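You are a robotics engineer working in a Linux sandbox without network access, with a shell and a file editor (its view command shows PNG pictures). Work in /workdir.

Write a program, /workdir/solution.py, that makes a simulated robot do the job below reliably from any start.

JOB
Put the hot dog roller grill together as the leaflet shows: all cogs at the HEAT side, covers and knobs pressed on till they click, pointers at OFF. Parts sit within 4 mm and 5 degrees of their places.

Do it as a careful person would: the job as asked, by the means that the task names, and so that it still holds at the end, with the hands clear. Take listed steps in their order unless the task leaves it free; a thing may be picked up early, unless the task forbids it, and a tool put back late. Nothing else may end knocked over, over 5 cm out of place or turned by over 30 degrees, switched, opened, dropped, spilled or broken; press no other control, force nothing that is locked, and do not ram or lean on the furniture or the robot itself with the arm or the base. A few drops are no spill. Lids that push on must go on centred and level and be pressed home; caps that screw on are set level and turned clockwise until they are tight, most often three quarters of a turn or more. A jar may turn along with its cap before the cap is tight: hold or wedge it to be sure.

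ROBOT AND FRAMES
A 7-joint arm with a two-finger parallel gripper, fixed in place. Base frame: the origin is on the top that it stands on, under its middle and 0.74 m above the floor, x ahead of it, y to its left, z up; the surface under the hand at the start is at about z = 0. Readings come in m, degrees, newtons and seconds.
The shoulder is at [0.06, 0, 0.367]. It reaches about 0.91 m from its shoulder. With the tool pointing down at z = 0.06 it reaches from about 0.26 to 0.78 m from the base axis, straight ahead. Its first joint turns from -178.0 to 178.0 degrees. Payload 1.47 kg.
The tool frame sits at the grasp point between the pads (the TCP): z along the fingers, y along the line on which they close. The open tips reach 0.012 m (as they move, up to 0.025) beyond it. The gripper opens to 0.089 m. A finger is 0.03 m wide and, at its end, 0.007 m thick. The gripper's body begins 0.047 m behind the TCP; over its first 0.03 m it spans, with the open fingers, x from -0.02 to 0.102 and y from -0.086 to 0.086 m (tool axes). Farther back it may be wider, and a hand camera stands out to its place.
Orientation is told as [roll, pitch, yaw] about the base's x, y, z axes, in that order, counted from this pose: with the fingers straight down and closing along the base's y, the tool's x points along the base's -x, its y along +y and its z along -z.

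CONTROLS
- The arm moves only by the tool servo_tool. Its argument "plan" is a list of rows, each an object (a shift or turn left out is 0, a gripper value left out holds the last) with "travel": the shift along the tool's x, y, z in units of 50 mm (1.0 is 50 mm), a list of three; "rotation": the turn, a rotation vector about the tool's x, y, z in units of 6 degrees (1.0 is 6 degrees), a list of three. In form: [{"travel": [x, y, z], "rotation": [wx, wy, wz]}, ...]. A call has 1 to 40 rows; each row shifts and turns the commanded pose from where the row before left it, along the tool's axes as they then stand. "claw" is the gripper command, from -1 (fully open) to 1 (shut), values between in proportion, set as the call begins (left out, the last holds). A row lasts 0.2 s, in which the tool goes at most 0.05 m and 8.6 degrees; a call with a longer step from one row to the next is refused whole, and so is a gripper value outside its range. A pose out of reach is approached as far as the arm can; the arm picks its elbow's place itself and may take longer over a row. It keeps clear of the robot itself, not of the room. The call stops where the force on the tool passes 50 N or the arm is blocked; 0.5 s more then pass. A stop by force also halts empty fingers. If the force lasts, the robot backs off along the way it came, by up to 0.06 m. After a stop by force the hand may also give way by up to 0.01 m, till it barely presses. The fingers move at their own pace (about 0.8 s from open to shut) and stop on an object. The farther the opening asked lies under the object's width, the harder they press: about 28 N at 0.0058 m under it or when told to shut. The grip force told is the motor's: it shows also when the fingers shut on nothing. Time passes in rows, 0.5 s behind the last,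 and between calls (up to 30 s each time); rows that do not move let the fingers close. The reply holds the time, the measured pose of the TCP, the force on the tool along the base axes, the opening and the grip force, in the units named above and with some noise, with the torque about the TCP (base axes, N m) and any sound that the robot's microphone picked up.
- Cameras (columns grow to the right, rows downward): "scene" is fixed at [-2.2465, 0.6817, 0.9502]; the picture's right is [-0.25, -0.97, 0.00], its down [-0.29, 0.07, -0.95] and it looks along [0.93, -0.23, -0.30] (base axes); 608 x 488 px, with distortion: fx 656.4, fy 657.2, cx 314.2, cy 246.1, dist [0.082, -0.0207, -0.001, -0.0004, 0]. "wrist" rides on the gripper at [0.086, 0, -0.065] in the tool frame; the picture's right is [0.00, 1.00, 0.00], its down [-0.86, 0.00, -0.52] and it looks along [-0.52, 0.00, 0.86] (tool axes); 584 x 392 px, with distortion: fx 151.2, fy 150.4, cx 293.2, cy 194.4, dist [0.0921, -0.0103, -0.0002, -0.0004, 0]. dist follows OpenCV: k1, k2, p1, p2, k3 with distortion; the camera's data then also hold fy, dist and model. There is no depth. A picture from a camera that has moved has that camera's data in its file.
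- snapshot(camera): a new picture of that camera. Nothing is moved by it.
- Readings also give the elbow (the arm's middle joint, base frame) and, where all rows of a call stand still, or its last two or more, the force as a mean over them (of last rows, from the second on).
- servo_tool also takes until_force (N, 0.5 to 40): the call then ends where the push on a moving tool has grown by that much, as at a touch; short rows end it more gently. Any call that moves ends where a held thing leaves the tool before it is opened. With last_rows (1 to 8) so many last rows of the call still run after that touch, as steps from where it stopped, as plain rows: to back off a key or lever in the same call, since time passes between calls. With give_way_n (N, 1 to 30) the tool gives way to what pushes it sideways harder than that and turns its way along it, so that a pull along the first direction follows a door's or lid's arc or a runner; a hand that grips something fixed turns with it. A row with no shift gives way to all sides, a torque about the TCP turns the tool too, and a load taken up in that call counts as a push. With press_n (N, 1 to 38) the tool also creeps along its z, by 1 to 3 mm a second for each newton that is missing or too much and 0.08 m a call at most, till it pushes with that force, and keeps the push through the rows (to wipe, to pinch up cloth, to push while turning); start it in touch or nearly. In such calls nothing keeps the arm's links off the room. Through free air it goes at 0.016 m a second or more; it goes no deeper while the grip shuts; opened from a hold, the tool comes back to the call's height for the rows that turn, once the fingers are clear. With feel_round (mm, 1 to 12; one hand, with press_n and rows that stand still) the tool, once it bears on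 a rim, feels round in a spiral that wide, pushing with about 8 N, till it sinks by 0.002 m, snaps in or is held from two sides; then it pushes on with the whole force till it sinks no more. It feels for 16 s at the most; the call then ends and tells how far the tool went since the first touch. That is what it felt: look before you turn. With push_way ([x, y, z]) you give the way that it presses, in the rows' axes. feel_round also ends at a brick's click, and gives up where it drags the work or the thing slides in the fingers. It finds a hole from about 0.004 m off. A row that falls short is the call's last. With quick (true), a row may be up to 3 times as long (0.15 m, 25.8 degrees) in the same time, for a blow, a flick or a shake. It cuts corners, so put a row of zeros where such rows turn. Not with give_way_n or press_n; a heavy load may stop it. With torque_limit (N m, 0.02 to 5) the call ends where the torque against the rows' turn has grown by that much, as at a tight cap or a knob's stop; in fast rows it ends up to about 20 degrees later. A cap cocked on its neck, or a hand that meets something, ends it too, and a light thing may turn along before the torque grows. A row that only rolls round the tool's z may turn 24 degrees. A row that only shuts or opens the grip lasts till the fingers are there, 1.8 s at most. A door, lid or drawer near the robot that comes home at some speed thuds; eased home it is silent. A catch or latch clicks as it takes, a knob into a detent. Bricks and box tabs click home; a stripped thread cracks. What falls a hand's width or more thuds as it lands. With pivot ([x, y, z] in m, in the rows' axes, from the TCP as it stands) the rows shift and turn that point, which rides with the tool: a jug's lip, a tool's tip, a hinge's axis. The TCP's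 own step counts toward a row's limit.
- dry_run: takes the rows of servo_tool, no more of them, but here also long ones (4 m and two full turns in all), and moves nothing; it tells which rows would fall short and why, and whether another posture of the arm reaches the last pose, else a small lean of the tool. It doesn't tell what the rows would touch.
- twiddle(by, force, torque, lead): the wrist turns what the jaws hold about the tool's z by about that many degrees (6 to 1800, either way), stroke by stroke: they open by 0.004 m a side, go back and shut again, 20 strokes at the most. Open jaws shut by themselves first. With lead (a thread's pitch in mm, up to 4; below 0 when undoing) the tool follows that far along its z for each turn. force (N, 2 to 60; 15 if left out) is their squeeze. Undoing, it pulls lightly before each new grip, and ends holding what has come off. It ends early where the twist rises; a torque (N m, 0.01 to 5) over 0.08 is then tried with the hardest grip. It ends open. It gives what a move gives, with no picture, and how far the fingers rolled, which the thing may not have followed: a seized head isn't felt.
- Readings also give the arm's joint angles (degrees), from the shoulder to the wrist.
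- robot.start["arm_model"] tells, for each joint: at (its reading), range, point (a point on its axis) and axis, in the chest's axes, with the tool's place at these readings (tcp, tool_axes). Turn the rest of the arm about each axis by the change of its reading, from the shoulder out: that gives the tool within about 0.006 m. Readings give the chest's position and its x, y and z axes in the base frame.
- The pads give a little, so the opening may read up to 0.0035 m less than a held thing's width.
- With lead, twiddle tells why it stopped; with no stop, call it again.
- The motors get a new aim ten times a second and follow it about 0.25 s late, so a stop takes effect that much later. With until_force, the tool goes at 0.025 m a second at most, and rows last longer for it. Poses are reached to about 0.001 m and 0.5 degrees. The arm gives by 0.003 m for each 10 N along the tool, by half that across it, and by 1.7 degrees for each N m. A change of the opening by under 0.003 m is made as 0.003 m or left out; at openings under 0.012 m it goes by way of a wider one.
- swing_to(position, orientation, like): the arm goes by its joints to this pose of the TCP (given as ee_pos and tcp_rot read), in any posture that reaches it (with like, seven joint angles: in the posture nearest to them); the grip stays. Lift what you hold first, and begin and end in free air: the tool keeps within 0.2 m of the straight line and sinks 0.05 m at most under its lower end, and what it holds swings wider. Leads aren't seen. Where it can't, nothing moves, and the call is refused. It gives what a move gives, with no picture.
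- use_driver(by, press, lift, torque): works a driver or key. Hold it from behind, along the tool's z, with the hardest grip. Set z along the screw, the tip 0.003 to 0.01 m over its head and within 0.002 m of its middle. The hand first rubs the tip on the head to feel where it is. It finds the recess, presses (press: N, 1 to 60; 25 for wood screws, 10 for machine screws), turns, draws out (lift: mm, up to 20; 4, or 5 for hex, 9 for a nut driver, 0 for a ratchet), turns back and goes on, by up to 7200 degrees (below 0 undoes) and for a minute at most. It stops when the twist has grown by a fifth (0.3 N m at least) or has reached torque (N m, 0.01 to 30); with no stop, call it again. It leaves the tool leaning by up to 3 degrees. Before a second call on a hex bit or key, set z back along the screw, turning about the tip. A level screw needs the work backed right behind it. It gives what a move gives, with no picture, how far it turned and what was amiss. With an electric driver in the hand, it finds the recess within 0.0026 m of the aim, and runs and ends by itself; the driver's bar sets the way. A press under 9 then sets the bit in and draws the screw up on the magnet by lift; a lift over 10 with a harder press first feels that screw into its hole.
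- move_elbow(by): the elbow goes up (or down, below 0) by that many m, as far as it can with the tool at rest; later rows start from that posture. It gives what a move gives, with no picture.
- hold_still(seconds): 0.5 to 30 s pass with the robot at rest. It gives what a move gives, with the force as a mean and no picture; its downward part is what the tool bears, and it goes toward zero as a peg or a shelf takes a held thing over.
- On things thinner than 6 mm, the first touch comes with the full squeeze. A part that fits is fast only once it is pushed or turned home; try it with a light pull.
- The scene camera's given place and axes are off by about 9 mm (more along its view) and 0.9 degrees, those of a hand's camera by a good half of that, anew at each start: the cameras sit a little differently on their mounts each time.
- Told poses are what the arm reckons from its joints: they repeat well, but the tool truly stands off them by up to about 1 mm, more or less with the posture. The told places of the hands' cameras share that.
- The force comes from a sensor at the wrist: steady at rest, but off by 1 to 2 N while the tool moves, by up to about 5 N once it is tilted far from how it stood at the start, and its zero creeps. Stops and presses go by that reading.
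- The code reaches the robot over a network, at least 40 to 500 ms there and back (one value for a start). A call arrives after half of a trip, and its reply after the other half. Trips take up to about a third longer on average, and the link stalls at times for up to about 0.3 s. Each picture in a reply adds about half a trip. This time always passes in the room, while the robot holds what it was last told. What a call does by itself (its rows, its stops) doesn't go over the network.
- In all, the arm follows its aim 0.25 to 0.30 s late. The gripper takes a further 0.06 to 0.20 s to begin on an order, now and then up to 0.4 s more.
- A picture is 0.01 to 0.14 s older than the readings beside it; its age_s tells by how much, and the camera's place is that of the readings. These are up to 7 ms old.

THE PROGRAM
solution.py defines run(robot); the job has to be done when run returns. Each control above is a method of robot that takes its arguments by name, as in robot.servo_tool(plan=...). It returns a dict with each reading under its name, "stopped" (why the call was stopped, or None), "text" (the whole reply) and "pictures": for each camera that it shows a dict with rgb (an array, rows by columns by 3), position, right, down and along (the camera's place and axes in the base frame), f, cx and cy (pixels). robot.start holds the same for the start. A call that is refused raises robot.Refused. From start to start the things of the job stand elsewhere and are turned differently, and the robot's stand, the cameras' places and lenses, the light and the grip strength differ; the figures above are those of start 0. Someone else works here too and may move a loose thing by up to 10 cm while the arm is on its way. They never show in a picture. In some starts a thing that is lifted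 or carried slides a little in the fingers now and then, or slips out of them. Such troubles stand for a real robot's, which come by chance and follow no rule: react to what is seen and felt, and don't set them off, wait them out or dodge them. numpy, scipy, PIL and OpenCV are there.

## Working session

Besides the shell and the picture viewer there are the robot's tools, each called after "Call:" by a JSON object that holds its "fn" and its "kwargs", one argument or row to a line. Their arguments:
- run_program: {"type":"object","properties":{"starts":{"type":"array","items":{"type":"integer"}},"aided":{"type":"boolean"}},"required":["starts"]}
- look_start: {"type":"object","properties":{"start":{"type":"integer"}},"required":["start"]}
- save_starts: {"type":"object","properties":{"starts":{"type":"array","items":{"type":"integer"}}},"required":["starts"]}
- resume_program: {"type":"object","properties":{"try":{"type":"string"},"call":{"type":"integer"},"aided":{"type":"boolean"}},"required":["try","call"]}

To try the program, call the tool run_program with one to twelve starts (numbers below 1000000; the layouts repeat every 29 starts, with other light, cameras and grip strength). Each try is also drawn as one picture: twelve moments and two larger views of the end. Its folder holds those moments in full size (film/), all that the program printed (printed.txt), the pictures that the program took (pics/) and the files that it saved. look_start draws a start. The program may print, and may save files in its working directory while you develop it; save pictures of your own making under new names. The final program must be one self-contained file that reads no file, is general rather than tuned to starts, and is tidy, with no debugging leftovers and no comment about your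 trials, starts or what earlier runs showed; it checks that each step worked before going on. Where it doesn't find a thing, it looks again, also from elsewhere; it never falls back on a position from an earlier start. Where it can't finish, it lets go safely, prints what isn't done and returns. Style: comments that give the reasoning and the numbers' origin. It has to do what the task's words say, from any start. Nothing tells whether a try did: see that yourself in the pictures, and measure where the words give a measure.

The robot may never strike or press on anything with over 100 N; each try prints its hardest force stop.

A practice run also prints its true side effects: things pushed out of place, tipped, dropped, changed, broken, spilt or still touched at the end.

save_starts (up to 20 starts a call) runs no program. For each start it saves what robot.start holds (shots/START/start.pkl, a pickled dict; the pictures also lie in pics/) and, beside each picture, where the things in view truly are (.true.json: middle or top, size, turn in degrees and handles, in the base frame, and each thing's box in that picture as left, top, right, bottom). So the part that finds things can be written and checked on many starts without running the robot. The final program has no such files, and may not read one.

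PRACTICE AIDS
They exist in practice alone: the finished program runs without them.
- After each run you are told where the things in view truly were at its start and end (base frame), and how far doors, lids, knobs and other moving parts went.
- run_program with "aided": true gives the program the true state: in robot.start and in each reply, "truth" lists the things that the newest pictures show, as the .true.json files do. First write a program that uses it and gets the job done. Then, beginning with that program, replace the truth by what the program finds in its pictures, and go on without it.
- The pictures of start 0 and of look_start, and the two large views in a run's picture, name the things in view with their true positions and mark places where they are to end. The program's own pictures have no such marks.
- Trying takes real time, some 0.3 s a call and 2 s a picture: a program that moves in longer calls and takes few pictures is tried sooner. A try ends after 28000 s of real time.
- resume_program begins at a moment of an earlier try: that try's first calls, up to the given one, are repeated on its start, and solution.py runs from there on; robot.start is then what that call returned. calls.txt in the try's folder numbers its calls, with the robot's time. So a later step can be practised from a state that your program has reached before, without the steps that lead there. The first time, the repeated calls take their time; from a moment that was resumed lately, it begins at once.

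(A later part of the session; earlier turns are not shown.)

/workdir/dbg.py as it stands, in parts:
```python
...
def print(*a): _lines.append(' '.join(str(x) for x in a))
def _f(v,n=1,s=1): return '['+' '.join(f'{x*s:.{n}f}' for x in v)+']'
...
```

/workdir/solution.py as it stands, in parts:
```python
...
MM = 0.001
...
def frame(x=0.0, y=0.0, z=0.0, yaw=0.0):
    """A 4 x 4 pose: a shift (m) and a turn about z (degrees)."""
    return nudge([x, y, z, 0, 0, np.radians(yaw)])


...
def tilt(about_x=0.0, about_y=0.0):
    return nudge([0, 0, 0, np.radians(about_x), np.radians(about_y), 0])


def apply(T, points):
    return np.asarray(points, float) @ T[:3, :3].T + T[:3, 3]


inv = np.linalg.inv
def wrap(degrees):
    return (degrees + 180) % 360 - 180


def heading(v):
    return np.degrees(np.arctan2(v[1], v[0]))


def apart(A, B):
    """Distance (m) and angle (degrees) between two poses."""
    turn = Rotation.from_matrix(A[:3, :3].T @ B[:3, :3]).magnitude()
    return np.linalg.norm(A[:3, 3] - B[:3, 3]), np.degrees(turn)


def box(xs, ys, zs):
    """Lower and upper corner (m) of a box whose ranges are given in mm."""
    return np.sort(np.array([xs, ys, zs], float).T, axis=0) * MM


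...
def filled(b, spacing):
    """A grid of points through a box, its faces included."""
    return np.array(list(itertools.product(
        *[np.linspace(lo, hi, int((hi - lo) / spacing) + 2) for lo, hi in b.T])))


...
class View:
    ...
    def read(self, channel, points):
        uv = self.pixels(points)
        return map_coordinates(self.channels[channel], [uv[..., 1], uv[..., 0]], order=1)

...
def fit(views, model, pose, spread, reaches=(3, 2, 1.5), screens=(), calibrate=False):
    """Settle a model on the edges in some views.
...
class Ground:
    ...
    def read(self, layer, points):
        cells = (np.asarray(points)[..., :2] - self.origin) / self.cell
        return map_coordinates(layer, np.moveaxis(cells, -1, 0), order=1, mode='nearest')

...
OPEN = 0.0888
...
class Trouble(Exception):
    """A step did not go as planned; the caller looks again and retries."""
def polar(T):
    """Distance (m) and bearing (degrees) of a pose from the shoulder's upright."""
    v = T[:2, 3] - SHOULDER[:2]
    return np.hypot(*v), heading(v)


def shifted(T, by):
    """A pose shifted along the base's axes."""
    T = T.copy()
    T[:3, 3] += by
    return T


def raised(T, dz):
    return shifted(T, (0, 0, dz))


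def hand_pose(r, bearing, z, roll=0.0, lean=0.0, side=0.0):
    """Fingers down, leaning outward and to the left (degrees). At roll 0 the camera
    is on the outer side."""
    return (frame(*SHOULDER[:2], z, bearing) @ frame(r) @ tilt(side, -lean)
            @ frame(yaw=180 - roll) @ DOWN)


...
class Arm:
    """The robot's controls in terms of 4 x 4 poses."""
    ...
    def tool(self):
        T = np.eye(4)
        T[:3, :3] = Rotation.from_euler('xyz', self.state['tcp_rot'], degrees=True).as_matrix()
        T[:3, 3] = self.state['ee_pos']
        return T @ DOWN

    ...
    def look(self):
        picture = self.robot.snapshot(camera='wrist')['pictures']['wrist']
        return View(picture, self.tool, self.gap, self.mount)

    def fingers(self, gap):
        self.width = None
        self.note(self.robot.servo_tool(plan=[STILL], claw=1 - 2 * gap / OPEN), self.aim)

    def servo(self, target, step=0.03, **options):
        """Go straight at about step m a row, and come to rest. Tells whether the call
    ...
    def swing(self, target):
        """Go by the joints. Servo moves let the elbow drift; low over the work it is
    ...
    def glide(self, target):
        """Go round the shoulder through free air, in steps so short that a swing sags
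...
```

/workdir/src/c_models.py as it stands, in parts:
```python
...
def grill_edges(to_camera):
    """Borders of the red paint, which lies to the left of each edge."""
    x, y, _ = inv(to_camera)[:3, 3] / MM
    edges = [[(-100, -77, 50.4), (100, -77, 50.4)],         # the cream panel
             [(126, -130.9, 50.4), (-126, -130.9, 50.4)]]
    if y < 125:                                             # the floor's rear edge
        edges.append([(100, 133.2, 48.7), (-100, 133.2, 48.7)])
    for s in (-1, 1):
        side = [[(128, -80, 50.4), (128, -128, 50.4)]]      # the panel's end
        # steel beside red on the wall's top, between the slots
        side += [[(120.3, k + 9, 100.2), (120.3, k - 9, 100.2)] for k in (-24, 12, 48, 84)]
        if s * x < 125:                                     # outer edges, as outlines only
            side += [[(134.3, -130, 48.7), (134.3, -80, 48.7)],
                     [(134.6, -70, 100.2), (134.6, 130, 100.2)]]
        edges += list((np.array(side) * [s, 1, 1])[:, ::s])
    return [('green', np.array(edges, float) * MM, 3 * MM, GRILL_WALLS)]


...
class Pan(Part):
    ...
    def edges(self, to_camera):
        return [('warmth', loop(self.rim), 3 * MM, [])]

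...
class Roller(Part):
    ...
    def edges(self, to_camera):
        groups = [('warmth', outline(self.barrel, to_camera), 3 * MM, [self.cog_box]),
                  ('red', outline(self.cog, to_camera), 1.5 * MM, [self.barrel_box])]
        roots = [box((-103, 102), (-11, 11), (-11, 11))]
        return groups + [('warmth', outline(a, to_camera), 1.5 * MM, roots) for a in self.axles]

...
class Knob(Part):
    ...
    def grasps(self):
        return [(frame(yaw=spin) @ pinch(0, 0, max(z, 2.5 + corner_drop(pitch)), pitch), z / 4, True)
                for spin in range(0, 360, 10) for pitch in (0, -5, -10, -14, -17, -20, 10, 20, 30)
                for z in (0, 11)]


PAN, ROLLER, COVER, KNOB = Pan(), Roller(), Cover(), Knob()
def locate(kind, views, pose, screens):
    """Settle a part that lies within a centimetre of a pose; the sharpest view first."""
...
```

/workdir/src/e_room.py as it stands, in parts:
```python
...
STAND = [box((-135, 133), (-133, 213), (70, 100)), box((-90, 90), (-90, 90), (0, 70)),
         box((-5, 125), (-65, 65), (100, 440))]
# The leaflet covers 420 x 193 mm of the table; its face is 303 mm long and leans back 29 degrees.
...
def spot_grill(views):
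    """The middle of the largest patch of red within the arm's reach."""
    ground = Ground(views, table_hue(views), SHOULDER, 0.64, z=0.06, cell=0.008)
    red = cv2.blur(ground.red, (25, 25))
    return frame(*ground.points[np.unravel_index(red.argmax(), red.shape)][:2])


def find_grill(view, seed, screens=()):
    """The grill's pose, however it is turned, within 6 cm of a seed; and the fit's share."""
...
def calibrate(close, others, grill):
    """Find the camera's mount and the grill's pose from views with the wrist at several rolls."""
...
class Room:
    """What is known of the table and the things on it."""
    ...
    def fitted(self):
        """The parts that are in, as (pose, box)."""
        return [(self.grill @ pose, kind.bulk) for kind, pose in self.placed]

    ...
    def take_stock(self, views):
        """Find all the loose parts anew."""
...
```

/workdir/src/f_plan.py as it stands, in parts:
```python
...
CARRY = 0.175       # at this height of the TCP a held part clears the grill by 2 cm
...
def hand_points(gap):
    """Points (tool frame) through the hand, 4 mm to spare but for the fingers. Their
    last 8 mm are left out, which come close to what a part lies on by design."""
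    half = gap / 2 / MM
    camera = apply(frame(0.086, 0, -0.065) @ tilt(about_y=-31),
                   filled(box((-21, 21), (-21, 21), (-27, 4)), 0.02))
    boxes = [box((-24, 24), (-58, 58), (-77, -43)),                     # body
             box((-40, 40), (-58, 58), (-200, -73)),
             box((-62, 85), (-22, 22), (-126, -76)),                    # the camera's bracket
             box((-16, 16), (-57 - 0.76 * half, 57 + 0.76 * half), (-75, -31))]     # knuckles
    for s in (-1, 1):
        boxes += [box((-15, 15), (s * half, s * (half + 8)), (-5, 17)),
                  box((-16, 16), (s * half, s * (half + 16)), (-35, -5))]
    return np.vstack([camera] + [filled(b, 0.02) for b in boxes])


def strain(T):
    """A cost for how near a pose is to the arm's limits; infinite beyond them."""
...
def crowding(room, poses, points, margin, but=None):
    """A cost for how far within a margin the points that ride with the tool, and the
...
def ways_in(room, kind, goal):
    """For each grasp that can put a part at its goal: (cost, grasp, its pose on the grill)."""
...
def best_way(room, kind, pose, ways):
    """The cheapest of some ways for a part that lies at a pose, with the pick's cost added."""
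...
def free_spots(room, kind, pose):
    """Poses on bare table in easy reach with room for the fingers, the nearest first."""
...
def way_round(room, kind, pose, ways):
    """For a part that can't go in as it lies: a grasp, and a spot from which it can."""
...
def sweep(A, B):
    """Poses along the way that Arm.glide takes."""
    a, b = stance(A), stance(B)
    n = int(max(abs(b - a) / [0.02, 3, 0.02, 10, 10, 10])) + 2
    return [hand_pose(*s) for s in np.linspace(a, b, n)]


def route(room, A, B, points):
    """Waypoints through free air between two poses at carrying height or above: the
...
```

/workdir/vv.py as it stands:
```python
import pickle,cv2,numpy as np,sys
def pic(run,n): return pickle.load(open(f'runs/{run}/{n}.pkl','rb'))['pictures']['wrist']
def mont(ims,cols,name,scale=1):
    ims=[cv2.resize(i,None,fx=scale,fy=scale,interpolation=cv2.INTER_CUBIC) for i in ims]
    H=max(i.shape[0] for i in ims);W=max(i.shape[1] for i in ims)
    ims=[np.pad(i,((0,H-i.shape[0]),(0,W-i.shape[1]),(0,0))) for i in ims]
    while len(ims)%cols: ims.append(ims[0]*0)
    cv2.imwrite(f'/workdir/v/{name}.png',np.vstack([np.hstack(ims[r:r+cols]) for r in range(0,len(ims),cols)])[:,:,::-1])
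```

```bash
cd /workdir && python3 - <<'E'
def sub(f,a,b):
    s=open(f).read(); assert a in s,(f,a); open(f,'w').write(s.replace(a,b,1))
f='src/c_models.py'
sub(f,'''                for spin in range(0, 360, 10) for pitch in (0, -5, -10, -14, -17, -20, 10, 20, 30)
                for z in (0, 11)]''','''                for spin in range(0, 360, 5) for pitch in (0, -6, -12, -15, -17, -19, 10, 20, 30)
                for z in ((0, 11) if pitch < 0 else (0,))]''')
f='src/f_plan.py'
s=open(f).read(); i=s.index('    """Points (tool frame) through the hand'); j=s.index("    for s in (-1, 1):")
s=s[:i]+'''    """Points (tool frame) through the hand, with 2 mm to spare. The fingers' last 8 mm
    are left out, which come close to what a part lies on by design."""
    half = gap / 2 / MM
    camera = apply(frame(0.086, 0, -0.065) @ tilt(about_y=-31),
                   filled(box((-19, 19), (-19, 19), (-25, 2)), 0.02))
    boxes = [box((-22, 22), (-56, 56), (-77, -45)), box((-38, 38), (-56, 56), (-200, -75)),  # body
             box((-60, 85), (-20, 20), (-124, -82)),                    # the camera's bracket
             box((-14, 14), (-55 - 0.76 * half, 55 + 0.76 * half), (-75, -33))]     # knuckles
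'''+s[j:]
open(f,'w').write(s)
sub('src/e_room.py','box((-5, 125), (-65, 65), (100, 440))','box((2, 118), (-58, 58), (100, 440))')
E
cat > src/g_job.py <<'E'


# ---------------------------------------------------------------- the job

# The leaflet's steps in their order, with each part's pose on the grill.
STEPS = ([(PAN, frame(0, 0.03, 0.05))]
         + [(ROLLER, frame(0.0003, y * MM, 0.086)) for y in (102, 66, 30, -6, -42)]
         + [(COVER, frame(x, 0.03, 0.1, 90)) for x in (-0.12, 0.12)]
         + [(KNOB, frame(x, -0.108, 0.0504, 90)) for x in (-0.085, 0.085)])


def aloft(T):
    return raised(T, max(CARRY - T[2, 3], 0))


class Job:
    def __init__(self, robot):
        self.arm = Arm(robot)
        self.room = None
        self.held = None        # (kind, its pose in the tool's frame)
        self.surveys = 0

    # ------------------------------------------------------------ looking

    def begin(self):
        """Find the grill, calibrate the camera on it, and map the table."""
        arm = self.arm
        arm.servo(raised(arm.tool, 0.4 - arm.tool[2, 3]))
        arm.swing(hand_pose(0.36, polar(arm.tool)[1], 0.4, 0, 10))
        arm.servo(arm.aim)
        views = [arm.look()]
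        bearing = polar(spot_grill(views))[1]
        for turn in (45, -45, 0):
            arm.glide(hand_pose(0.42, bearing + turn, 0.36, 0, 20))
            views.append(arm.look())
        grill, share = find_grill(views[-1], spot_grill(views))
        r, bearing = polar(grill)
        close = []
        for roll in (-100, 0, 100):
            arm.glide(hand_pose(max(r, 0.28), bearing, 0.24, roll))
            close.append(arm.look())
        grill, share = calibrate(close, views, grill)
        print('grill', grill[:2, 3], heading(grill[:, 0]), share, arm.mount[:3, 3], Rotation.from_matrix(arm.mount[:3, :3]).as_rotvec(degrees=True))  # DEV
        _pk.dump((grill, arm.mount), open('cal.pkl', 'wb'))  # DEV
        self.room = Room(views + close, grill)
        self.room.take_stock(views + close)

    def survey(self):
        """Look over the whole table again, from other places each time."""
        self.surveys += 1
        bearing = polar(self.room.grill)[1] + (0, 14, -14)[self.surveys % 3]
        r, z, lean = ((0.42, 0.34, 20), (0.38, 0.3, 8))[self.surveys % 2]
        views = []
        for turn in (60, 25, -25, -55):
            self.travel(hand_pose(r, bearing + turn, z, 0, lean))
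            views.append(self.arm.look())
        self.room.take_stock(views)

    def screens(self):
        """What hides the grill's edges."""
        held = [(self.arm.tool @ self.held[1], self.held[0].bulk)] if self.held else []
        return self.room.fitted() + held

    def check_grill(self, view):
        """The grill stands loose, so make sure that it is where it was."""
        room = self.room
        pose, share = fit([view], grill_edges, room.grill, (3, 3, 0, 0, 0, 1), (4, 3, 2), self.screens())
        print('  check grill', ((inv(room.grill) @ pose)[:3, 3] / MM).round(1), round(heading((inv(room.grill) @ pose)[:, 0]), 2), round(share, 2))  # DEV

    # ------------------------------------------------------------ moving

    def points(self):
        """Points through the hand and what it holds, in the tool's frame."""
        points = hand_points(round(self.arm.gap, 3))
        if self.held:
            points = np.vstack([points, apply(self.held[1], filled(self.held[0].bulk, 0.02))])
        return points

    def rise(self):
        """Go up to carrying height; draw out first what lies under the stand's plate."""
        start = self.arm.aim
        if start[2, 3] > CARRY - 0.005:
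            return
        ways = [(0, start)]
        for yaw, length in itertools.product((0, 90, 180, 270), (0.03, 0.06)):
            way = frame(yaw=heading(start[:, 0]) + yaw)[:3, 0]
            ways.append((3 + 30 * length, shifted(start, way * length)))
        costs = [cost + strain(aloft(T)) + crowding(self.room, sweep(start, T)[1:] + sweep(T, aloft(T)), self.points(), 0.008)
                 for cost, T in ways]
        out = ways[np.argmin(costs)][1]
        if out is not start:
            self.arm.servo(out, 0.01)
        self.arm.servo(aloft(out))

    def travel(self, target):
        self.rise()
        for pose in route(self.room, self.arm.aim, aloft(target), self.points()):
            self.arm.glide(pose)
        self.arm.servo(target)
        distance, angle = apart(self.arm.tool, target)
        if distance > 0.004 or angle > 2:
            raise Trouble('the arm fell short')

    # ------------------------------------------------------------ picking

    def choose(self, kind, pose, ways):
        """A grasp for a part, and where it goes: onto the grill, or else to a free spot."""
        cost, grasp, end = best_way(self.room, kind, pose, ways)
        if cost < np.inf:
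            return grasp, end, True
        return (*way_round(self.room, kind, pose, ways), False)

    def refind(self, kind, pose, views):
        """Settle a loose part on close views; whoever else works here may have moved it."""
        found, share = locate(kind, views, pose, self.room.screens())
        print('  refind', kind.name, ((inv(pose) @ found)[:3, 3] / MM).round(1), round(heading((inv(pose) @ found)[:, 0]), 1), round(share, 2), self.err(kind, found))  # DEV
        if share < kind.likely:
            raise Trouble(f'the {kind.name} is not where it was seen')
        pose[:] = found

    def fetch(self, kind, ways):
        arm, room = self.arm, self.room
        poses = [pose for other, pose in room.loose if other is kind]
        if not poses:
            raise Trouble(f'no {kind.name} is to be seen')
        pose = min(poses, key=lambda T: best_way(room, kind, T, ways)[0])
        grasp, end, final = self.choose(kind, pose, ways)
        self.travel(raised(pose @ grasp, 0.1))
        arm.fingers(OPEN)
        views = [arm.look()]
        self.refind(kind, pose, views)
        grasp, end, final = self.choose(kind, pose, ways)
        arm.fingers(kind.opening)
        if apart(arm.aim, raised(pose @ grasp, 0.1))[1] > 20:
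            self.travel(raised(pose @ grasp, 0.1))
        arm.servo(raised(pose @ grasp, 0.035))
        views.insert(0, arm.look())
        self.refind(kind, pose, views)
        arm.servo(raised(pose @ grasp, 0.03))
        if arm.servo(pose @ grasp, 0.005, until_force=5) and apart(arm.tool, pose @ grasp)[0] > 0.003:
            arm.servo(raised(arm.tool, 0.03))
            raise Trouble(f'the fingers met something over the {kind.name}')
        arm.fingers(0)
        if abs(arm.gap - kind.width) > 0.0025:
            arm.fingers(kind.opening)
            raise Trouble(f'the fingers missed the {kind.name}')
        room.loose = [item for item in room.loose if item[1] is not pose]
        arm.width = kind.width
        self.held = kind, inv(arm.tool) @ pose
        self.measure_grip(arm.look())
        arm.servo(raised(arm.aim, 0.02), 0.005)
        return end, final

    def measure_grip(self, view):
        """See how the part sits in the fingers, in which it may slide."""
        kind, grip = self.held
        pose, share = fit([view], kind.edges, view.tool @ grip, kind.slide, (4, 3, 2, 1.5), axes=view.tool)
        new = inv(view.tool) @ pose
        print('  grip', ((new[:3, 3] - grip[:3, 3]) / MM).round(1), Rotation.from_matrix(new[:3, :3] @ grip[:3, :3].T).as_rotvec(degrees=True).round(1), round(share, 2), self.err(kind, pose, view.tool))  # DEV
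        self.held = kind, new

    # ------------------------------------------------------------ putting in

    def let_go(self):
        self.arm.fingers(self.held[0].release)
        self.held = None
        self.arm.servo(raised(self.arm.aim, 0.045), 0.01)

    def park(self, spot):
        """Set the held part down on the table."""
        kind, grip = self.held
        self.travel(raised(spot @ inv(grip), 0.035))
        self.arm.servo(raised(spot @ inv(grip), -0.012), 0.002, until_force=4)
        self.let_go()
        self.room.loose.append((kind, spot))

    def put_in(self, end):
        arm, room = self.arm, self.room
        kind = self.held[0]

        def place(grill):
            return grill @ end @ inv(self.held[1])

        self.travel(aloft(place(room.grill)))
        view = arm.look()
        self.measure_grip(view)
        self.check_grill(view)
        for _ in range(3):
            arm.servo(raised(place(room.grill), kind.hover))
            view = arm.look()
            self.measure_grip(view)
            grill, share = fit([view], grill_edges, room.grill, (1, 1, 0.5, 0, 0, 0.2), screens=self.screens())
            print('  local grill', ((inv(room.grill) @ grill)[:3, 3] / MM).round(1), round(heading((inv(room.grill) @ grill)[:, 0]), 2), round(share, 2))  # DEV
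            target = place(grill)
            arm.servo(raised(target, kind.hover - 0.003))
            arm.servo(raised(target, -0.005), 0.002, until_force=5)
            print('  touch at', round((arm.tool[2, 3] - target[2, 3]) / MM, 1))  # DEV
            if arm.tool[2, 3] - target[2, 3] < kind.seated:
                break
        else:
            raise Trouble(f'the {kind.name} does not go in')
        clicked = kind.clicks and self.press()
        self.let_go()
        return clicked

    def press(self):
        self.arm.servo(raised(self.arm.aim, -0.016), 0.001, until_force=30)
        return 'snap' in self.arm.state.get('heard', '')

    def install(self, kind, goal):
        ways = ways_in(self.room, kind, goal)
        for _ in range(8):
            try:
                end, final = self.fetch(kind, ways)
                if not final:
                    self.park(end)
                    continue
                clicked = self.put_in(end)
                view = self.arm.look()
                pose, share = fit([view], kind.edges, self.room.grill @ goal, (3, 3, 2, 0, 0, 3))
                d = inv(self.room.grill @ goal) @ pose
                print('  RESULT', kind.name, clicked, (d[:3, 3] / MM).round(1), round(heading(d[:, 0]), 1), round(share, 2), self.err(kind, self.room.grill @ goal))  # DEV
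                self.room.placed.append((kind, goal))
                return True
            except Trouble as trouble:
                print(f'TROUBLE {kind.name}: {trouble}')
                if self.held and not self.arm.width:
                    self.held = None
                    self.arm.look()
                if self.held:
                    self.park(next(free_spots(self.room, kind, self.arm.tool)))
                self.rise()
                self.arm.fingers(OPEN)
                self.survey()
        return False

    def err(self, kind, pose, axes=None):  # DEV
        return _err(self.arm.robot, kind, pose, axes)  # DEV


def run(robot):
    job = Job(robot)
    job.begin()
    for kind, goal in STEPS:
        print('==', kind.name, goal[:2, 3])  # DEV
        if not job.install(kind, goal):
            print(f'Not done: the {kind.name} and all that comes after it.')
            break
    job.travel(hand_pose(max(polar(job.room.grill)[0], 0.3), polar(job.room.grill)[1], 0.26))
    job.arm.look()
E
cat >> dbg.py <<'E'
def _err(r,kind,pose,axes=None):
    """truth minus estimate, in the part's (or given) axes"""
    T=[t for t in (r.truth or []) if t['name']==kind.name]
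    if not T: return ''
    c=apply(pose,kind.bulk.mean(0))
    t=min(T,key=lambda t:np.linalg.norm(np.array(t['centre'])-c))
    R=(pose if axes is None else axes)[:3,:3]
    a=wrap(t['yaw']+(90 if kind in(COVER,KNOB) else 0)-heading(pose[:,0])); per={PAN:90,COVER:180}.get(kind,360); a=(a+per/2)%per-per/2
    return 'TRUE'+_f(R.T@(np.array(t['centre'])-c),1,1000)+f' yaw{a:.1f} tilt{t["tilt"]}'
E
cat > build.sh <<'E'
cd /workdir; cat src/[a-y]_*.py dbg.py > solution.py; python3 -m py_compile solution.py
E
cat > tr.sh <<'E'
for d in "$@"; do for f in /workdir/runs/$d*/trace.txt; do echo "--- $f"; grep -v -E "^  #|stock" $f | cut -c1-170; grep -E "REFUSED|left the|passed|blocked" $f | cut -c1-260; done; done
E
sh build.sh; python3 tp.py 4 9 12 7
```

```text
4: 0.1 0.9 4.4 4.5 4.9 3.7 0.1(r0.36z0.17) 0.1 0.3 12.8<-11,-10;-14,6,z31> 16s
9: 0.1 0.7 4.8 4.8 4.1 8.4 0.1 0.1 16.1<-14,10;-16,-6,z35> 1.5 17s
12: 0.1 1.0 4.9 4.7 4.8 4.5 0.1(r0.36z0.17) 0.2 0.3 [knob none 18] 17s
7: 0.0 0.6 4.9 4.4 4.7 4.7 0.1 [over PARK [ 0.78 23.53  4.73] 0.65](BLOCKED) 0.6 2.5 21s
```

Call:
{"fn": "run_program", "kwargs": {
  "starts": [30],
  "aided": true
}}

```text
start 30: the program crashed; ended at 174 s after 119 calls; force stops 0; side effects: hr roller3 is still touched; picture: runs/016_start30/film.png
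truly, at the start (base frame, m): roller grill middle [0.27, -0.219, 0.055], turned -86.0 degrees; roller middle [0.292, 0.185, 0.024], turned -14.0 degrees; roller middle [0.281, 0.138, 0.024], turned 166.0 degrees; roller middle [0.27, 0.093, 0.024], turned -14.0 degrees; roller middle [0.259, 0.048, 0.024], turned -14.0 degrees; roller middle [0.248, 0.001, 0.024], turned 166.0 degrees; bearing cover middle [0.361, -0.506, 0.008], turned -3.0 degrees; bearing cover middle [0.433, -0.532, 0.008], turned -6.0 degrees; control knob middle [0.387, -0.692, 0.01], turned -138.0 degrees; grill leaflet middle [0.537, -0.183, 0.133], turned -91.0 degrees; drying cradle middle [0.27, 0.093, 0.012], turned -104.0 degrees
truly, at the end (base frame, m): roller grill middle [0.27, -0.22, 0.055], turned -86.0 degrees; drip pan middle [0.301, -0.218, 0.059], turned -86.0 degrees; roller middle [0.372, -0.212, 0.086], turned -86.0 degrees; roller middle [0.281, 0.137, 0.024], turned 166.0 degrees; roller middle [0.27, 0.091, 0.024], turned -14.0 degrees; roller middle [0.059, -0.295, 0.083], turned 90.0 degrees; roller middle [0.247, 0.0, 0.024], turned 166.0 degrees; bearing cover middle [0.361, -0.506, 0.008], turned -3.0 degrees; bearing cover middle [0.433, -0.532, 0.008], turned -6.0 degrees; control knob middle [0.387, -0.692, 0.01], turned -138.0 degrees; drying cradle middle [0.27, 0.092, 0.012], turned -104.0 degrees
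Traceback (most recent call last):
  File "solution.py", line 1196, in install
    clicked = self.put_in(end)
  File "solution.py", line 1179, in put_in
    raise Trouble(f'the {kind.name} does not go in')
<run_path>.Trouble: the roller does not go in

During handling of the above exception, another exception occurred:

Traceback (most recent call last):
  File "solution.py", line 1258, in run
    try: _run(r)
         ~~~~^^^
  File "solution.py", line 1224, in run
    if not job.install(kind, goal):
           ~~~~~~~~~~~^^^^^^^^^^^^
  File "solution.py", line 1209, in install
    self.park(next(free_spots(self.room, kind, self.arm.tool)))
    ~~~~~~~~~^^^^^^^^^^^^^^^^^^^^^^^^^^^^^^^^^^^^^^^^^^^^^^^^^^
  File "solution.py", line 1150, in park
    self.travel(raised(spot @ inv(grip), 0.035))
    ~~~~~~~~~~~^^^^^^^^^^^^^^^^^^^^^^^^^^^^^^^^^
  File "solution.py", line 1080, in travel
    raise Trouble('the arm fell short')
<run_path>.Trouble: the arm fell short
```

```bash
cd /workdir; sh tr.sh 016; tail -5 runs/016*/printed.txt
```

```text
--- /workdir/runs/016_start30/trace.txt
grill [ 0.27083949 -0.21911124] -86.21812241566762 0.8737300435413643 [ 0.00568676 -0.00132669  0.00066251] [-0.26184433  0.32956453 -0.3784007 ]
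== drip pan [0.   0.03]
  refind drip pan [0.1 1.5 0. ] 0.2 0.99 TRUE[-1.9 -0.1 0.0] yaw-0.1 tilt0
  refind drip pan [0.1 0.2 0. ] -0.1 0.93 TRUE[-2.0 -0.4 -0.0] yaw0.0 tilt0
  grip [-0.6 -0.5  0.3] [ 0.4 -0.1 -0.4] 0.84 TRUE[2.5 0.1 -0.3] yaw-0.3 tilt0
  grip [ 0.5  0.1 -0.5] [ 0.2 -0.   0. ] 0.33 TRUE[0.6 -0.1 5.3] yaw0.3 tilt2
  check grill [-0.5 -0.4  0. ] 0.01 0.96
  grip [0.1 0.  0.3] [-0.1 -0.1 -0. ] 0.31 TRUE[1.0 -0.6 5.2] yaw0.3 tilt2
  local grill [-0.  -0.8  0.5] -0.06 1.0
  touch at 1.2
  RESULT drip pan False [ 0.3 -0.2  0.3] 0.4 0.31 TRUE[0.9 0.2 0.0] yaw0.2 tilt0
== roller [0.0003 0.102 ]
  refind roller [-0.8 -2.2 -1.7] -0.8 0.58 TRUE[0.8 2.5 2.1] yaw0.5 tilt3
  refind roller [ 0.6 -0.2  1. ] 0.1 0.55 TRUE[0.2 2.7 1.1] yaw0.5 tilt3
  grip [-0.3  0.   0. ] [0. 0. 0.] 0.08 TRUE[1.0 -0.8 -1.1] yaw0.5 tilt2
  grip [ 0.3  0.  -0. ] [ 0. -0. -0.] 0.19 TRUE[0.7 -1.0 -1.4] yaw0.1 tilt2
  check grill [ 0.4 -0.4  0. ] -0.02 0.96
  grip [0.1 0.  0. ] [ 0.  0. -0.] 0.04 TRUE[-0.1 -0.6 -1.2] yaw0.1 tilt2
  local grill [ 0.1 -0.5  0.5] 0.0 0.95
  touch at 8.6
  grip [0.1 0.  0. ] [ 0. -0.  0.] 0.09 TRUE[0.1 -0.3 -1.2] yaw0.1 tilt2
  local grill [ 0.1 -0.6  0.6] -0.01 0.95
  touch at -0.9
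  RESULT roller False [-1.3 -0.1 -0.6] -0.1 0.39 TRUE[-0.7 -0.6 0.0] yaw0.2 tilt4
== roller [0.0003 0.066 ]
  refind roller [-0.9 -2.  -8.1] -0.4 0.64 TRUE[-0.1 -0.4 7.8] yaw0.0 tilt3
  refind roller [-2.6  0.1  2.1] 0.2 0.53 TRUE[2.6 -0.4 5.7] yaw-0.1 tilt3
  grip [-0.1 -0.   0. ] [-0. -0. -0.] 0.17 TRUE[3.4 -0.8 -5.7] yaw-0.1 tilt3
  grip [-0.7  0.  -0. ] [ 0. -0. -0.] 0.09 TRUE[3.6 -0.7 -4.8] yaw0.2 tilt7
  check grill [-0.1 -0.5  0. ] -0.0 0.95
  grip [-0.9 -0.   0. ] [-0.  0.  0.] 0.12 TRUE[3.9 -0.7 -5.0] yaw0.3 tilt7
  local grill [-0.2 -0.3  0.5] -0.01 0.97
  touch at 9.4
  grip [-0.2 -0.   0. ] [-0. -0. -0.] 0.08 TRUE[4.4 -1.0 -5.2] yaw0.6 tilt8
  local grill [-0.3 -0.3  0.5] 0.01 0.96
  touch at 9.1
  grip [-0.8 -0.  -0. ] [ 0. -0. -0.] 0.05 TRUE[5.5 -0.8 -4.0] yaw0.3 tilt9
  local grill [-0.3 -0.3  0.5] 0.02 0.97
  touch at 13.2
TROUBLE roller: the roller does not go in
cpu 20.127833746
    self.travel(raised(spot @ inv(grip), 0.035))
    ~~~~~~~~~~~^^^^^^^^^^^^^^^^^^^^^^^^^^^^^^^^^
  File "solution.py", line 1080, in travel
    raise Trouble('the arm fell short')
<run_path>.Trouble: the arm fell short
```

```bash
cd /workdir && ls && wc -l src/*.py dbg.py lib.py && cat build.sh && cat src/a_geom.py src/b_view.py
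```

```text
__pycache__
ba0.py
base0.py
base1.py
build.sh
cal2.pkl
cal2b.pkl
dbg.py
e1.py
e2.py
e3.py
e4.py
geo.py
h2.npy
k0.py
kin0.py
lib.py
m2.py
meas.py
old_arm.py
pics
pp.sh
runs
shots
solution.py
src
start0
t1.py
t10.py
t11.py
t2.py
t3.py
t4.py
t5.py
t6.py
t7.py
t8.py
t9.py
tab.py
tp.py
tr.sh
tw.py
tw2.py
tw3.py
v
vv.py
   86 src/a_geom.py
  279 src/b_view.py
  226 src/c_models.py
  153 src/d_arm.py
   98 src/e_room.py
  136 src/f_plan.py
  250 src/g_job.py
   43 dbg.py
   57 lib.py
 1328 total
cd /workdir; cat src/[a-y]_*.py dbg.py > solution.py; python3 -m py_compile solution.py
import functools
import itertools
import operator

import cv2
import numpy as np
from scipy.ndimage import gaussian_filter1d, map_coordinates
from scipy.spatial.transform import Rotation

MM = 0.001


# ---------------------------------------------------------------- frames

def frame(x=0.0, y=0.0, z=0.0, yaw=0.0):
    """A 4 x 4 pose: a shift (m) and a turn about z (degrees)."""
    return nudge([x, y, z, 0, 0, np.radians(yaw)])


def nudge(v):
    """A 4 x 4 pose from a shift (m) and a rotation vector (rad)."""
    T = np.eye(4)
    T[:3, :3] = Rotation.from_rotvec(v[3:]).as_matrix()
    T[:3, 3] = v[:3]
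    return T


def tilt(about_x=0.0, about_y=0.0):
    return nudge([0, 0, 0, np.radians(about_x), np.radians(about_y), 0])


def apply(T, points):
    return np.asarray(points, float) @ T[:3, :3].T + T[:3, 3]


inv = np.linalg.inv


def wrap(degrees):
    return (degrees + 180) % 360 - 180


def heading(v):
    return np.degrees(np.arctan2(v[1], v[0]))


def apart(A, B):
    """Distance (m) and angle (degrees) between two poses."""
    turn = Rotation.from_matrix(A[:3, :3].T @ B[:3, :3]).magnitude()
    return np.linalg.norm(A[:3, 3] - B[:3, 3]), np.degrees(turn)


def box(xs, ys, zs):
    """Lower and upper corner (m) of a box whose ranges are given in mm."""
    return np.sort(np.array([xs, ys, zs], float).T, axis=0) * MM


def corners(b):
    return np.array(list(itertools.product(*b.T)))


def filled(b, spacing):
    """A grid of points through a box, its faces included."""
    return np.array(list(itertools.product(
        *[np.linspace(lo, hi, int((hi - lo) / spacing) + 2) for lo, hi in b.T])))


def ring(radius, z, x=0.0, y=0.0, n=32):
    """Corners (m) of a level circle given in mm, counter-clockwise from above."""
    a = np.arange(n) * 2 * np.pi / n
    return np.c_[x + radius * np.cos(a), y + radius * np.sin(a), np.full(n, z)] * MM


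def distance(points, T, b):
    """How far points are from the box b that stands at the pose T; below 0 inside."""
    d = abs((points - T[:3, 3]) @ T[:3, :3] - b.mean(0)) - (b[1] - b[0]) / 2
    return np.linalg.norm(np.maximum(d, 0), axis=-1) + np.minimum(d.max(-1), 0)


def crosses(start, ends, b):
    """Which lines from start to ends pass through the box b."""
    d = ends - start
    d = np.where(np.abs(d) < 1e-9, 1e-9, d)
    t0, t1 = (b[0] - start) / d, (b[1] - start) / d
    enter, leave = np.minimum(t0, t1).max(-1), np.maximum(t0, t1).min(-1)
    return (enter < leave) & (enter < 1) & (leave > 0)


# ---------------------------------------------------------------- pictures

def hand_boxes(gap):
    """Boxes (tool frame) that hold all of the hand that the wrist camera can see."""
    half = gap / 2 / MM
    parts = [box((-40, 30), (-90, 90), (-200, -40))]
    for s in (-1, 1):
        parts.append(box((-18, 18), (s * (half - 1.5), s * (half + 15)), (-45, 28)))
        parts.append(box((-15, 15), (s * (half - 1.5), s * (half + 45)), (-60, -12)))
    return parts


class View:
    """A wrist picture with its lens, and the hand's state when it was taken."""

    def __init__(self, picture, tool, gap, mount):
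        self.rgb = picture['rgb'].astype(np.float32)
        axes = np.array([picture['right'], picture['down'], picture['along']], float).T
        self.told = np.eye(4)
        self.told[:3, :3] = Rotation.from_matrix(axes).as_matrix()
        self.told[:3, 3] = picture['position']
        self.focal = np.array([picture['f'], picture['fy']])
        self.centre = np.array([picture['cx'], picture['cy']])
        self.dist = picture['dist']
        self.tool, self.gap = tool, gap
        self.mount = mount      # the mount's error; all views share this one array
        r, g, b = self.rgb.transpose(2, 0, 1)
        # Red paint is dark in green; black plastic is dark in red; steel and black
        # have none of the warmth of the table or the paint.
        self.channels = {'green': g, 'red': r, 'warmth': r - b}

    @property
    def eye(self):
        return self.told @ self.mount

    def lens(self, q):
        """Pixels of points in the camera's frame; far off the picture if out of view."""
        depth = np.maximum(q[..., 2], 1e-4)
        x, y = q[..., 0] / depth, q[..., 1] / depth
        r2 = x * x + y * y
        k1, k2, p1, p2 = self.dist[:4]
        g = 1 + k1 * r2 + k2 * r2 * r2
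        uv = np.stack([x * g + 2 * p1 * x * y + p2 * (r2 + 2 * x * x),
                       y * g + p1 * (r2 + 2 * y * y) + 2 * p2 * x * y], -1)
        return np.where(r2[..., None] < 5, uv * self.focal + self.centre, -1000.0)

    def pixels(self, points):
        return self.lens(apply(inv(self.eye), points))

    def read(self, channel, points):
        uv = self.pixels(points)
        return map_coordinates(self.channels[channel], [uv[..., 1], uv[..., 0]], order=1)

    def sees(self, points, screens=(), margin=3):
        """Which points are in the picture and behind neither the hand nor a (pose, box)."""
        uv = self.pixels(points)
        size = np.array(self.rgb.shape[1::-1])
        seen = ((uv > margin) & (uv < size - 1 - margin)).all(-1)
        for T, b in [(self.tool, b) for b in hand_boxes(self.gap)] + list(screens):
            back = inv(T)
            seen &= ~crosses(apply(back, self.eye[:3, 3]), apply(back, points), b)
        return seen


def outline(points, to_camera):
    """The silhouette of a convex solid, as edges with the solid on their dark side."""
    q = apply(to_camera, points)
    flat = (q[:, :2] / np.maximum(q[:, 2:], 1e-3)).astype(np.float32)
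    return loop(points[cv2.convexHull(flat, clockwise=True, returnPoints=False)[:, 0]])


def loop(points):
    return np.stack([points, np.roll(points, -1, 0)], 1)


def edge_points(edges, spacing):
    """Evenly spread points on edges (n x 2 x 3), and the edges' directions there."""
    along = edges[:, 1] - edges[:, 0]
    length = np.linalg.norm(along, axis=1)
    ends = np.cumsum(length)
    s = np.arange(spacing / 2, ends[-1], spacing)
    i = np.searchsorted(ends, s)
    way = along[i] / length[i, None]
    return edges[i, 1] - way * (ends[i] - s)[:, None], way


def visible_edges(view, model, pose, screens):
    """For each group of a model's edges its channel, the points that the view shows
    (in the model's frame) and their normals in the picture, from dark to light.

    A model maps the pose in the camera's frame to groups of (channel, edges,
    spacing of the points, boxes of its own that can hide them).
    """
    M = inv(view.eye) @ pose
    for channel, edges, spacing, own in model(M):
        P, way = edge_points(edges, spacing)
        keep = view.sees(apply(pose, P), [(pose, b) for b in own] + list(screens))
        if keep.any():
            P, way = P[keep], way[keep]
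            along = view.lens(apply(M, P + 1e-5 * way)) - view.lens(apply(M, P))
            yield channel, P, along[:, ::-1] * [-1, 1] / np.linalg.norm(along, axis=1)[:, None]


def find_edges(view, channel, uv, normal, reach):
    """For each pixel the offset along its normal to the next step from dark to light."""
    s = np.arange(-reach - 2, reach + 2.01, 0.5)
    side = normal[:, ::-1] * [1, -1]
    at = (uv[:, None, None] + s[:, None, None] * normal[:, None, None]
          + np.array([-1, 0, 1])[:, None] * side[:, None, None])
    profile = map_coordinates(view.channels[channel], [at[..., 1], at[..., 0]],
                              order=1, mode='nearest').mean(-1)
    slope = 2 * gaussian_filter1d(profile, 1.3, axis=1, order=1, mode='nearest')
    peak = (slope >= np.roll(slope, 1, 1)) & (slope > np.roll(slope, -1, 1)) & (abs(s) <= reach)
    merit = np.where(peak, np.sqrt(np.maximum(slope, 0)) * np.exp(-(s / reach) ** 2), 0)
    k = np.clip(merit.argmax(1), 1, len(s) - 2)
    rows = np.arange(len(k))
    a, b, c = slope[rows, k - 1], slope[rows, k], slope[rows, k + 1]
    offset = s[k] + 0.25 * (a - c) / np.minimum(a - 2 * b + c, -1e-6)
    # Grain makes slopes of about 2 levels a pixel; from 15 on an edge counts in full.
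    weight = np.clip((b - 3) / 12, 0, 1) * (merit.max(1) > 0)
    return np.where(weight > 0, offset, 0), weight


def measure(view, model, pose, reach, screens):
    """Edge offsets (px) of a model in a view, their weights, and their derivatives
    by a nudge of the thing (6) and of the camera's mount (6)."""
    M = inv(view.eye) @ pose
    out = [np.zeros((0, 14))]
    for channel, P, normal in visible_edges(view, model, pose, screens):
        Q = apply(M, P)
        uv = view.lens(Q)
        offset, weight = find_edges(view, channel, uv, normal, reach)
        J = np.stack([((view.lens(Q + e) - uv) * normal).sum(1)
                      for e in 1e-5 * np.eye(3)], -1) / 1e-5
        own = J @ M[:3, :3]
        out.append(np.c_[offset, weight, own, np.cross(P, own), -J, -np.cross(Q, J)])
    return np.vstack(out)


def fit(views, model, pose, spread, reaches=(3, 2, 1.5), screens=(), axes=None, calibrate=False):
    """Settle a model on the edges in some views.

    spread tells how far the pose may be off along and about its own axes, or those
    of the frame axes (mm, degrees; 0 holds it fixed). With calibrate the camera's
    mount is fitted too.
    Returns the pose and the share of the visible edges that lie where they should.
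    """
    sigma = np.r_[spread, [10, 10, 10, 1, 1, 1] if calibrate else np.zeros(6)]
    sigma = np.diag(sigma * np.tile(np.repeat([MM, np.radians(1)], 3), 2))
    if axes is not None:
        R, p = (inv(pose) @ axes)[:3, :3], (inv(pose) @ axes)[:3, 3]
        sigma[:6] = np.block([[R, np.cross(p, R.T).T], [0 * R, R]]) @ sigma[:6]
    moved = np.zeros(12)        # in units of sigma
    for reach in reaches:
        m = np.vstack([measure(v, model, pose, reach, screens) for v in views])
        if len(m) < 12:
            return pose, 0.0
        offset, weight, A = m[:, 0], m[:, 1], m[:, 2:] @ sigma
        step = np.zeros(12)
        for scale in np.geomspace(reach / 2, 0.5, 6):
            # Neighbouring points share their errors, so each counts as if 1 px unsure.
            w = weight / (1 + ((offset - A @ step) / scale) ** 2)
            step = np.linalg.solve(A.T @ (A * w[:, None]) + np.eye(12),
                                   A.T @ (w * offset) - moved)
        moved += step
        pose = pose @ nudge(sigma[:6] @ step)
        if calibrate:
            views[0].mount[:] = views[0].mount @ nudge(sigma[6:] @ step)
    return pose, np.mean((weight > 0.1) & (abs(offset - A @ step) < 0.9))


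def search(views, model, pose, ranges, screens=()):
    """The pose on a grid round the given one whose edges match the pictures best.

    ranges maps an axis of the pose (0 to 5) to (reach, step) in mm or degrees.
    """
    steps = [np.arange(-ranges[k][0], ranges[k][0] + 1e-6, ranges[k][1]) if k in ranges
             else [0.0] for k in range(6)]
    grid = np.array(list(itertools.product(*steps)))
    turns = Rotation.from_rotvec(grid[:, 3:], degrees=True).as_matrix()
    score = np.zeros(len(grid))
    for view in views:
        M = inv(view.eye) @ pose
        for channel, P, normal in visible_edges(view, model, pose, screens):
            P, normal = P[::2], normal[::2]
            soft = cv2.GaussianBlur(view.channels[channel], (0, 0), 1.3)
            slopes = np.dstack(np.gradient(soft)[::-1])
            uv = view.lens(apply(M, P @ turns.transpose(0, 2, 1) + grid[:, None, :3] * MM))
            uv = uv.astype(np.float32)
            slope = cv2.remap(slopes, uv[..., 0], uv[..., 1], cv2.INTER_LINEAR)
            score += np.sqrt(np.clip((slope * normal).sum(-1) - 1, 0, 16)).sum(1)
    best = grid[score.argmax()]
    return pose @ nudge(np.r_[best[:3] * MM, np.radians(best[3:])])


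# ---------------------------------------------------------------- maps of the table

def ramp(value, zero, one):
    return np.clip((value - zero) / (one - zero), 0, 1)


def hues(view):
    """Log ratios red to green and green to blue; shade and exposure leave them alone."""
    logs = np.log(cv2.GaussianBlur(view.rgb, (0, 0), 0.7) + 8)
    return logs[..., 0] - logs[..., 1], logs[..., 1] - logs[..., 2]


def table_hue(views):
    """The hue of the table in this light: that of the yellowest fifth of the pixels."""
    a, b = np.hstack([np.reshape(hues(v), (2, -1)) for v in views])
    yellow = b - abs(a - 0.15)
    most = yellow > np.percentile(yellow, 80)
    return np.median(a[most]), np.median(b[most])


class Ground:
    """A square map of a level plane, merged from views. Each cell tells from 0 to 1
    how solid (unlike the table), red and dark it looks, and whether any view shows
    bare table there."""

    def __init__(self, views, hue, middle, half, z=0.014, cell=0.004, screens=()):
        s = np.arange(-half, half, cell)
        self.cell, self.origin = cell, np.asarray(middle[:2]) - half
        x, y = np.meshgrid(middle[0] + s, middle[1] + s, indexing='ij')
        self.points = np.dstack([x, y, np.full_like(x, z)])
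        self.bare = np.zeros(x.shape, bool)
        total, sums = np.zeros(x.shape), np.zeros((3,) + x.shape)
        for view in views:
            uv = view.pixels(self.points).astype(np.float32)
            seen = uv[..., 0] > 0
            seen[seen] = view.sees(self.points[seen], screens)
            classes = cv2.remap(self.classify(view, hue), uv[..., 0], uv[..., 1],
                                cv2.INTER_LINEAR).transpose(2, 0, 1)
            self.bare |= seen & (classes[0] < 0.3)
            # Near views are the sharpest and the least slanted.
            weight = seen / np.linalg.norm(self.points - view.eye[:3, 3], axis=-1) ** 8
            total += weight
            sums += weight * classes
        self.seen = total > 0
        self.solid, self.red, self.dark = sums / np.maximum(total, 1e-9)

    @staticmethod
    def classify(view, hue):
        # Grey things lie about 0.42 under the table in green to blue, the paint more
        # than 0.6 over it in red to green. Shadows keep 40 % of the table's brightness.
        a, b = hues(view)
        yellow = ramp(b - hue[1], -0.3, -0.15) * ramp(a - hue[0], 0.45, 0.25)
        bright = view.channels['red'] / np.average(view.channels['red'], weights=yellow + 1e-6)
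        return np.dstack([1 - yellow * ramp(bright, 0.22, 0.35), ramp(a - hue[0], 0.25, 0.6),
                          ramp(bright, 0.6, 0.35)]).astype(np.float32)

    def read(self, layer, points):
        cells = (np.asarray(points)[..., :2] - self.origin) / self.cell
        return map_coordinates(layer, np.moveaxis(cells, -1, 0), order=1, mode='nearest')

    def match(self, layer, length, width, yaws, count):
        """The best places (x, y, yaw) for a rectangle (m) that is filled in a layer,
        with that layer empty round it."""
        n = int((np.hypot(length, width) / 2 + 0.025) / self.cell)
        offsets = np.dstack([*np.mgrid[-n:n + 1, -n:n + 1], np.zeros((2 * n + 1,) * 2)]) * self.cell

        def outside(points, T):
            return (abs(apply(inv(T), points)[..., :2]) - [length / 2, width / 2]).max(-1)

        layer = np.where(self.seen, layer, 0.3).astype(np.float32)
        scores = []
        for yaw in yaws:
            d = outside(offsets, frame(yaw=yaw))
            core, band = 1.0 * (d < -0.003), 1.0 * ((d > 0.005) & (d < 0.018))
            scores.append(cv2.filter2D(layer, -1, core / core.sum() - band / band.sum()))
        best, which = np.max(scores, 0), np.argmax(scores, 0)
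        places = []
        while len(places) < count and best.max() > 0.15:
            at = np.unravel_index(best.argmax(), best.shape)
            places.append((*self.points[at][:2], yaws[which[at]]))
            best[outside(self.points, frame(*places[-1][:2], 0, places[-1][2])) < 0.01] = 0
        return places
```

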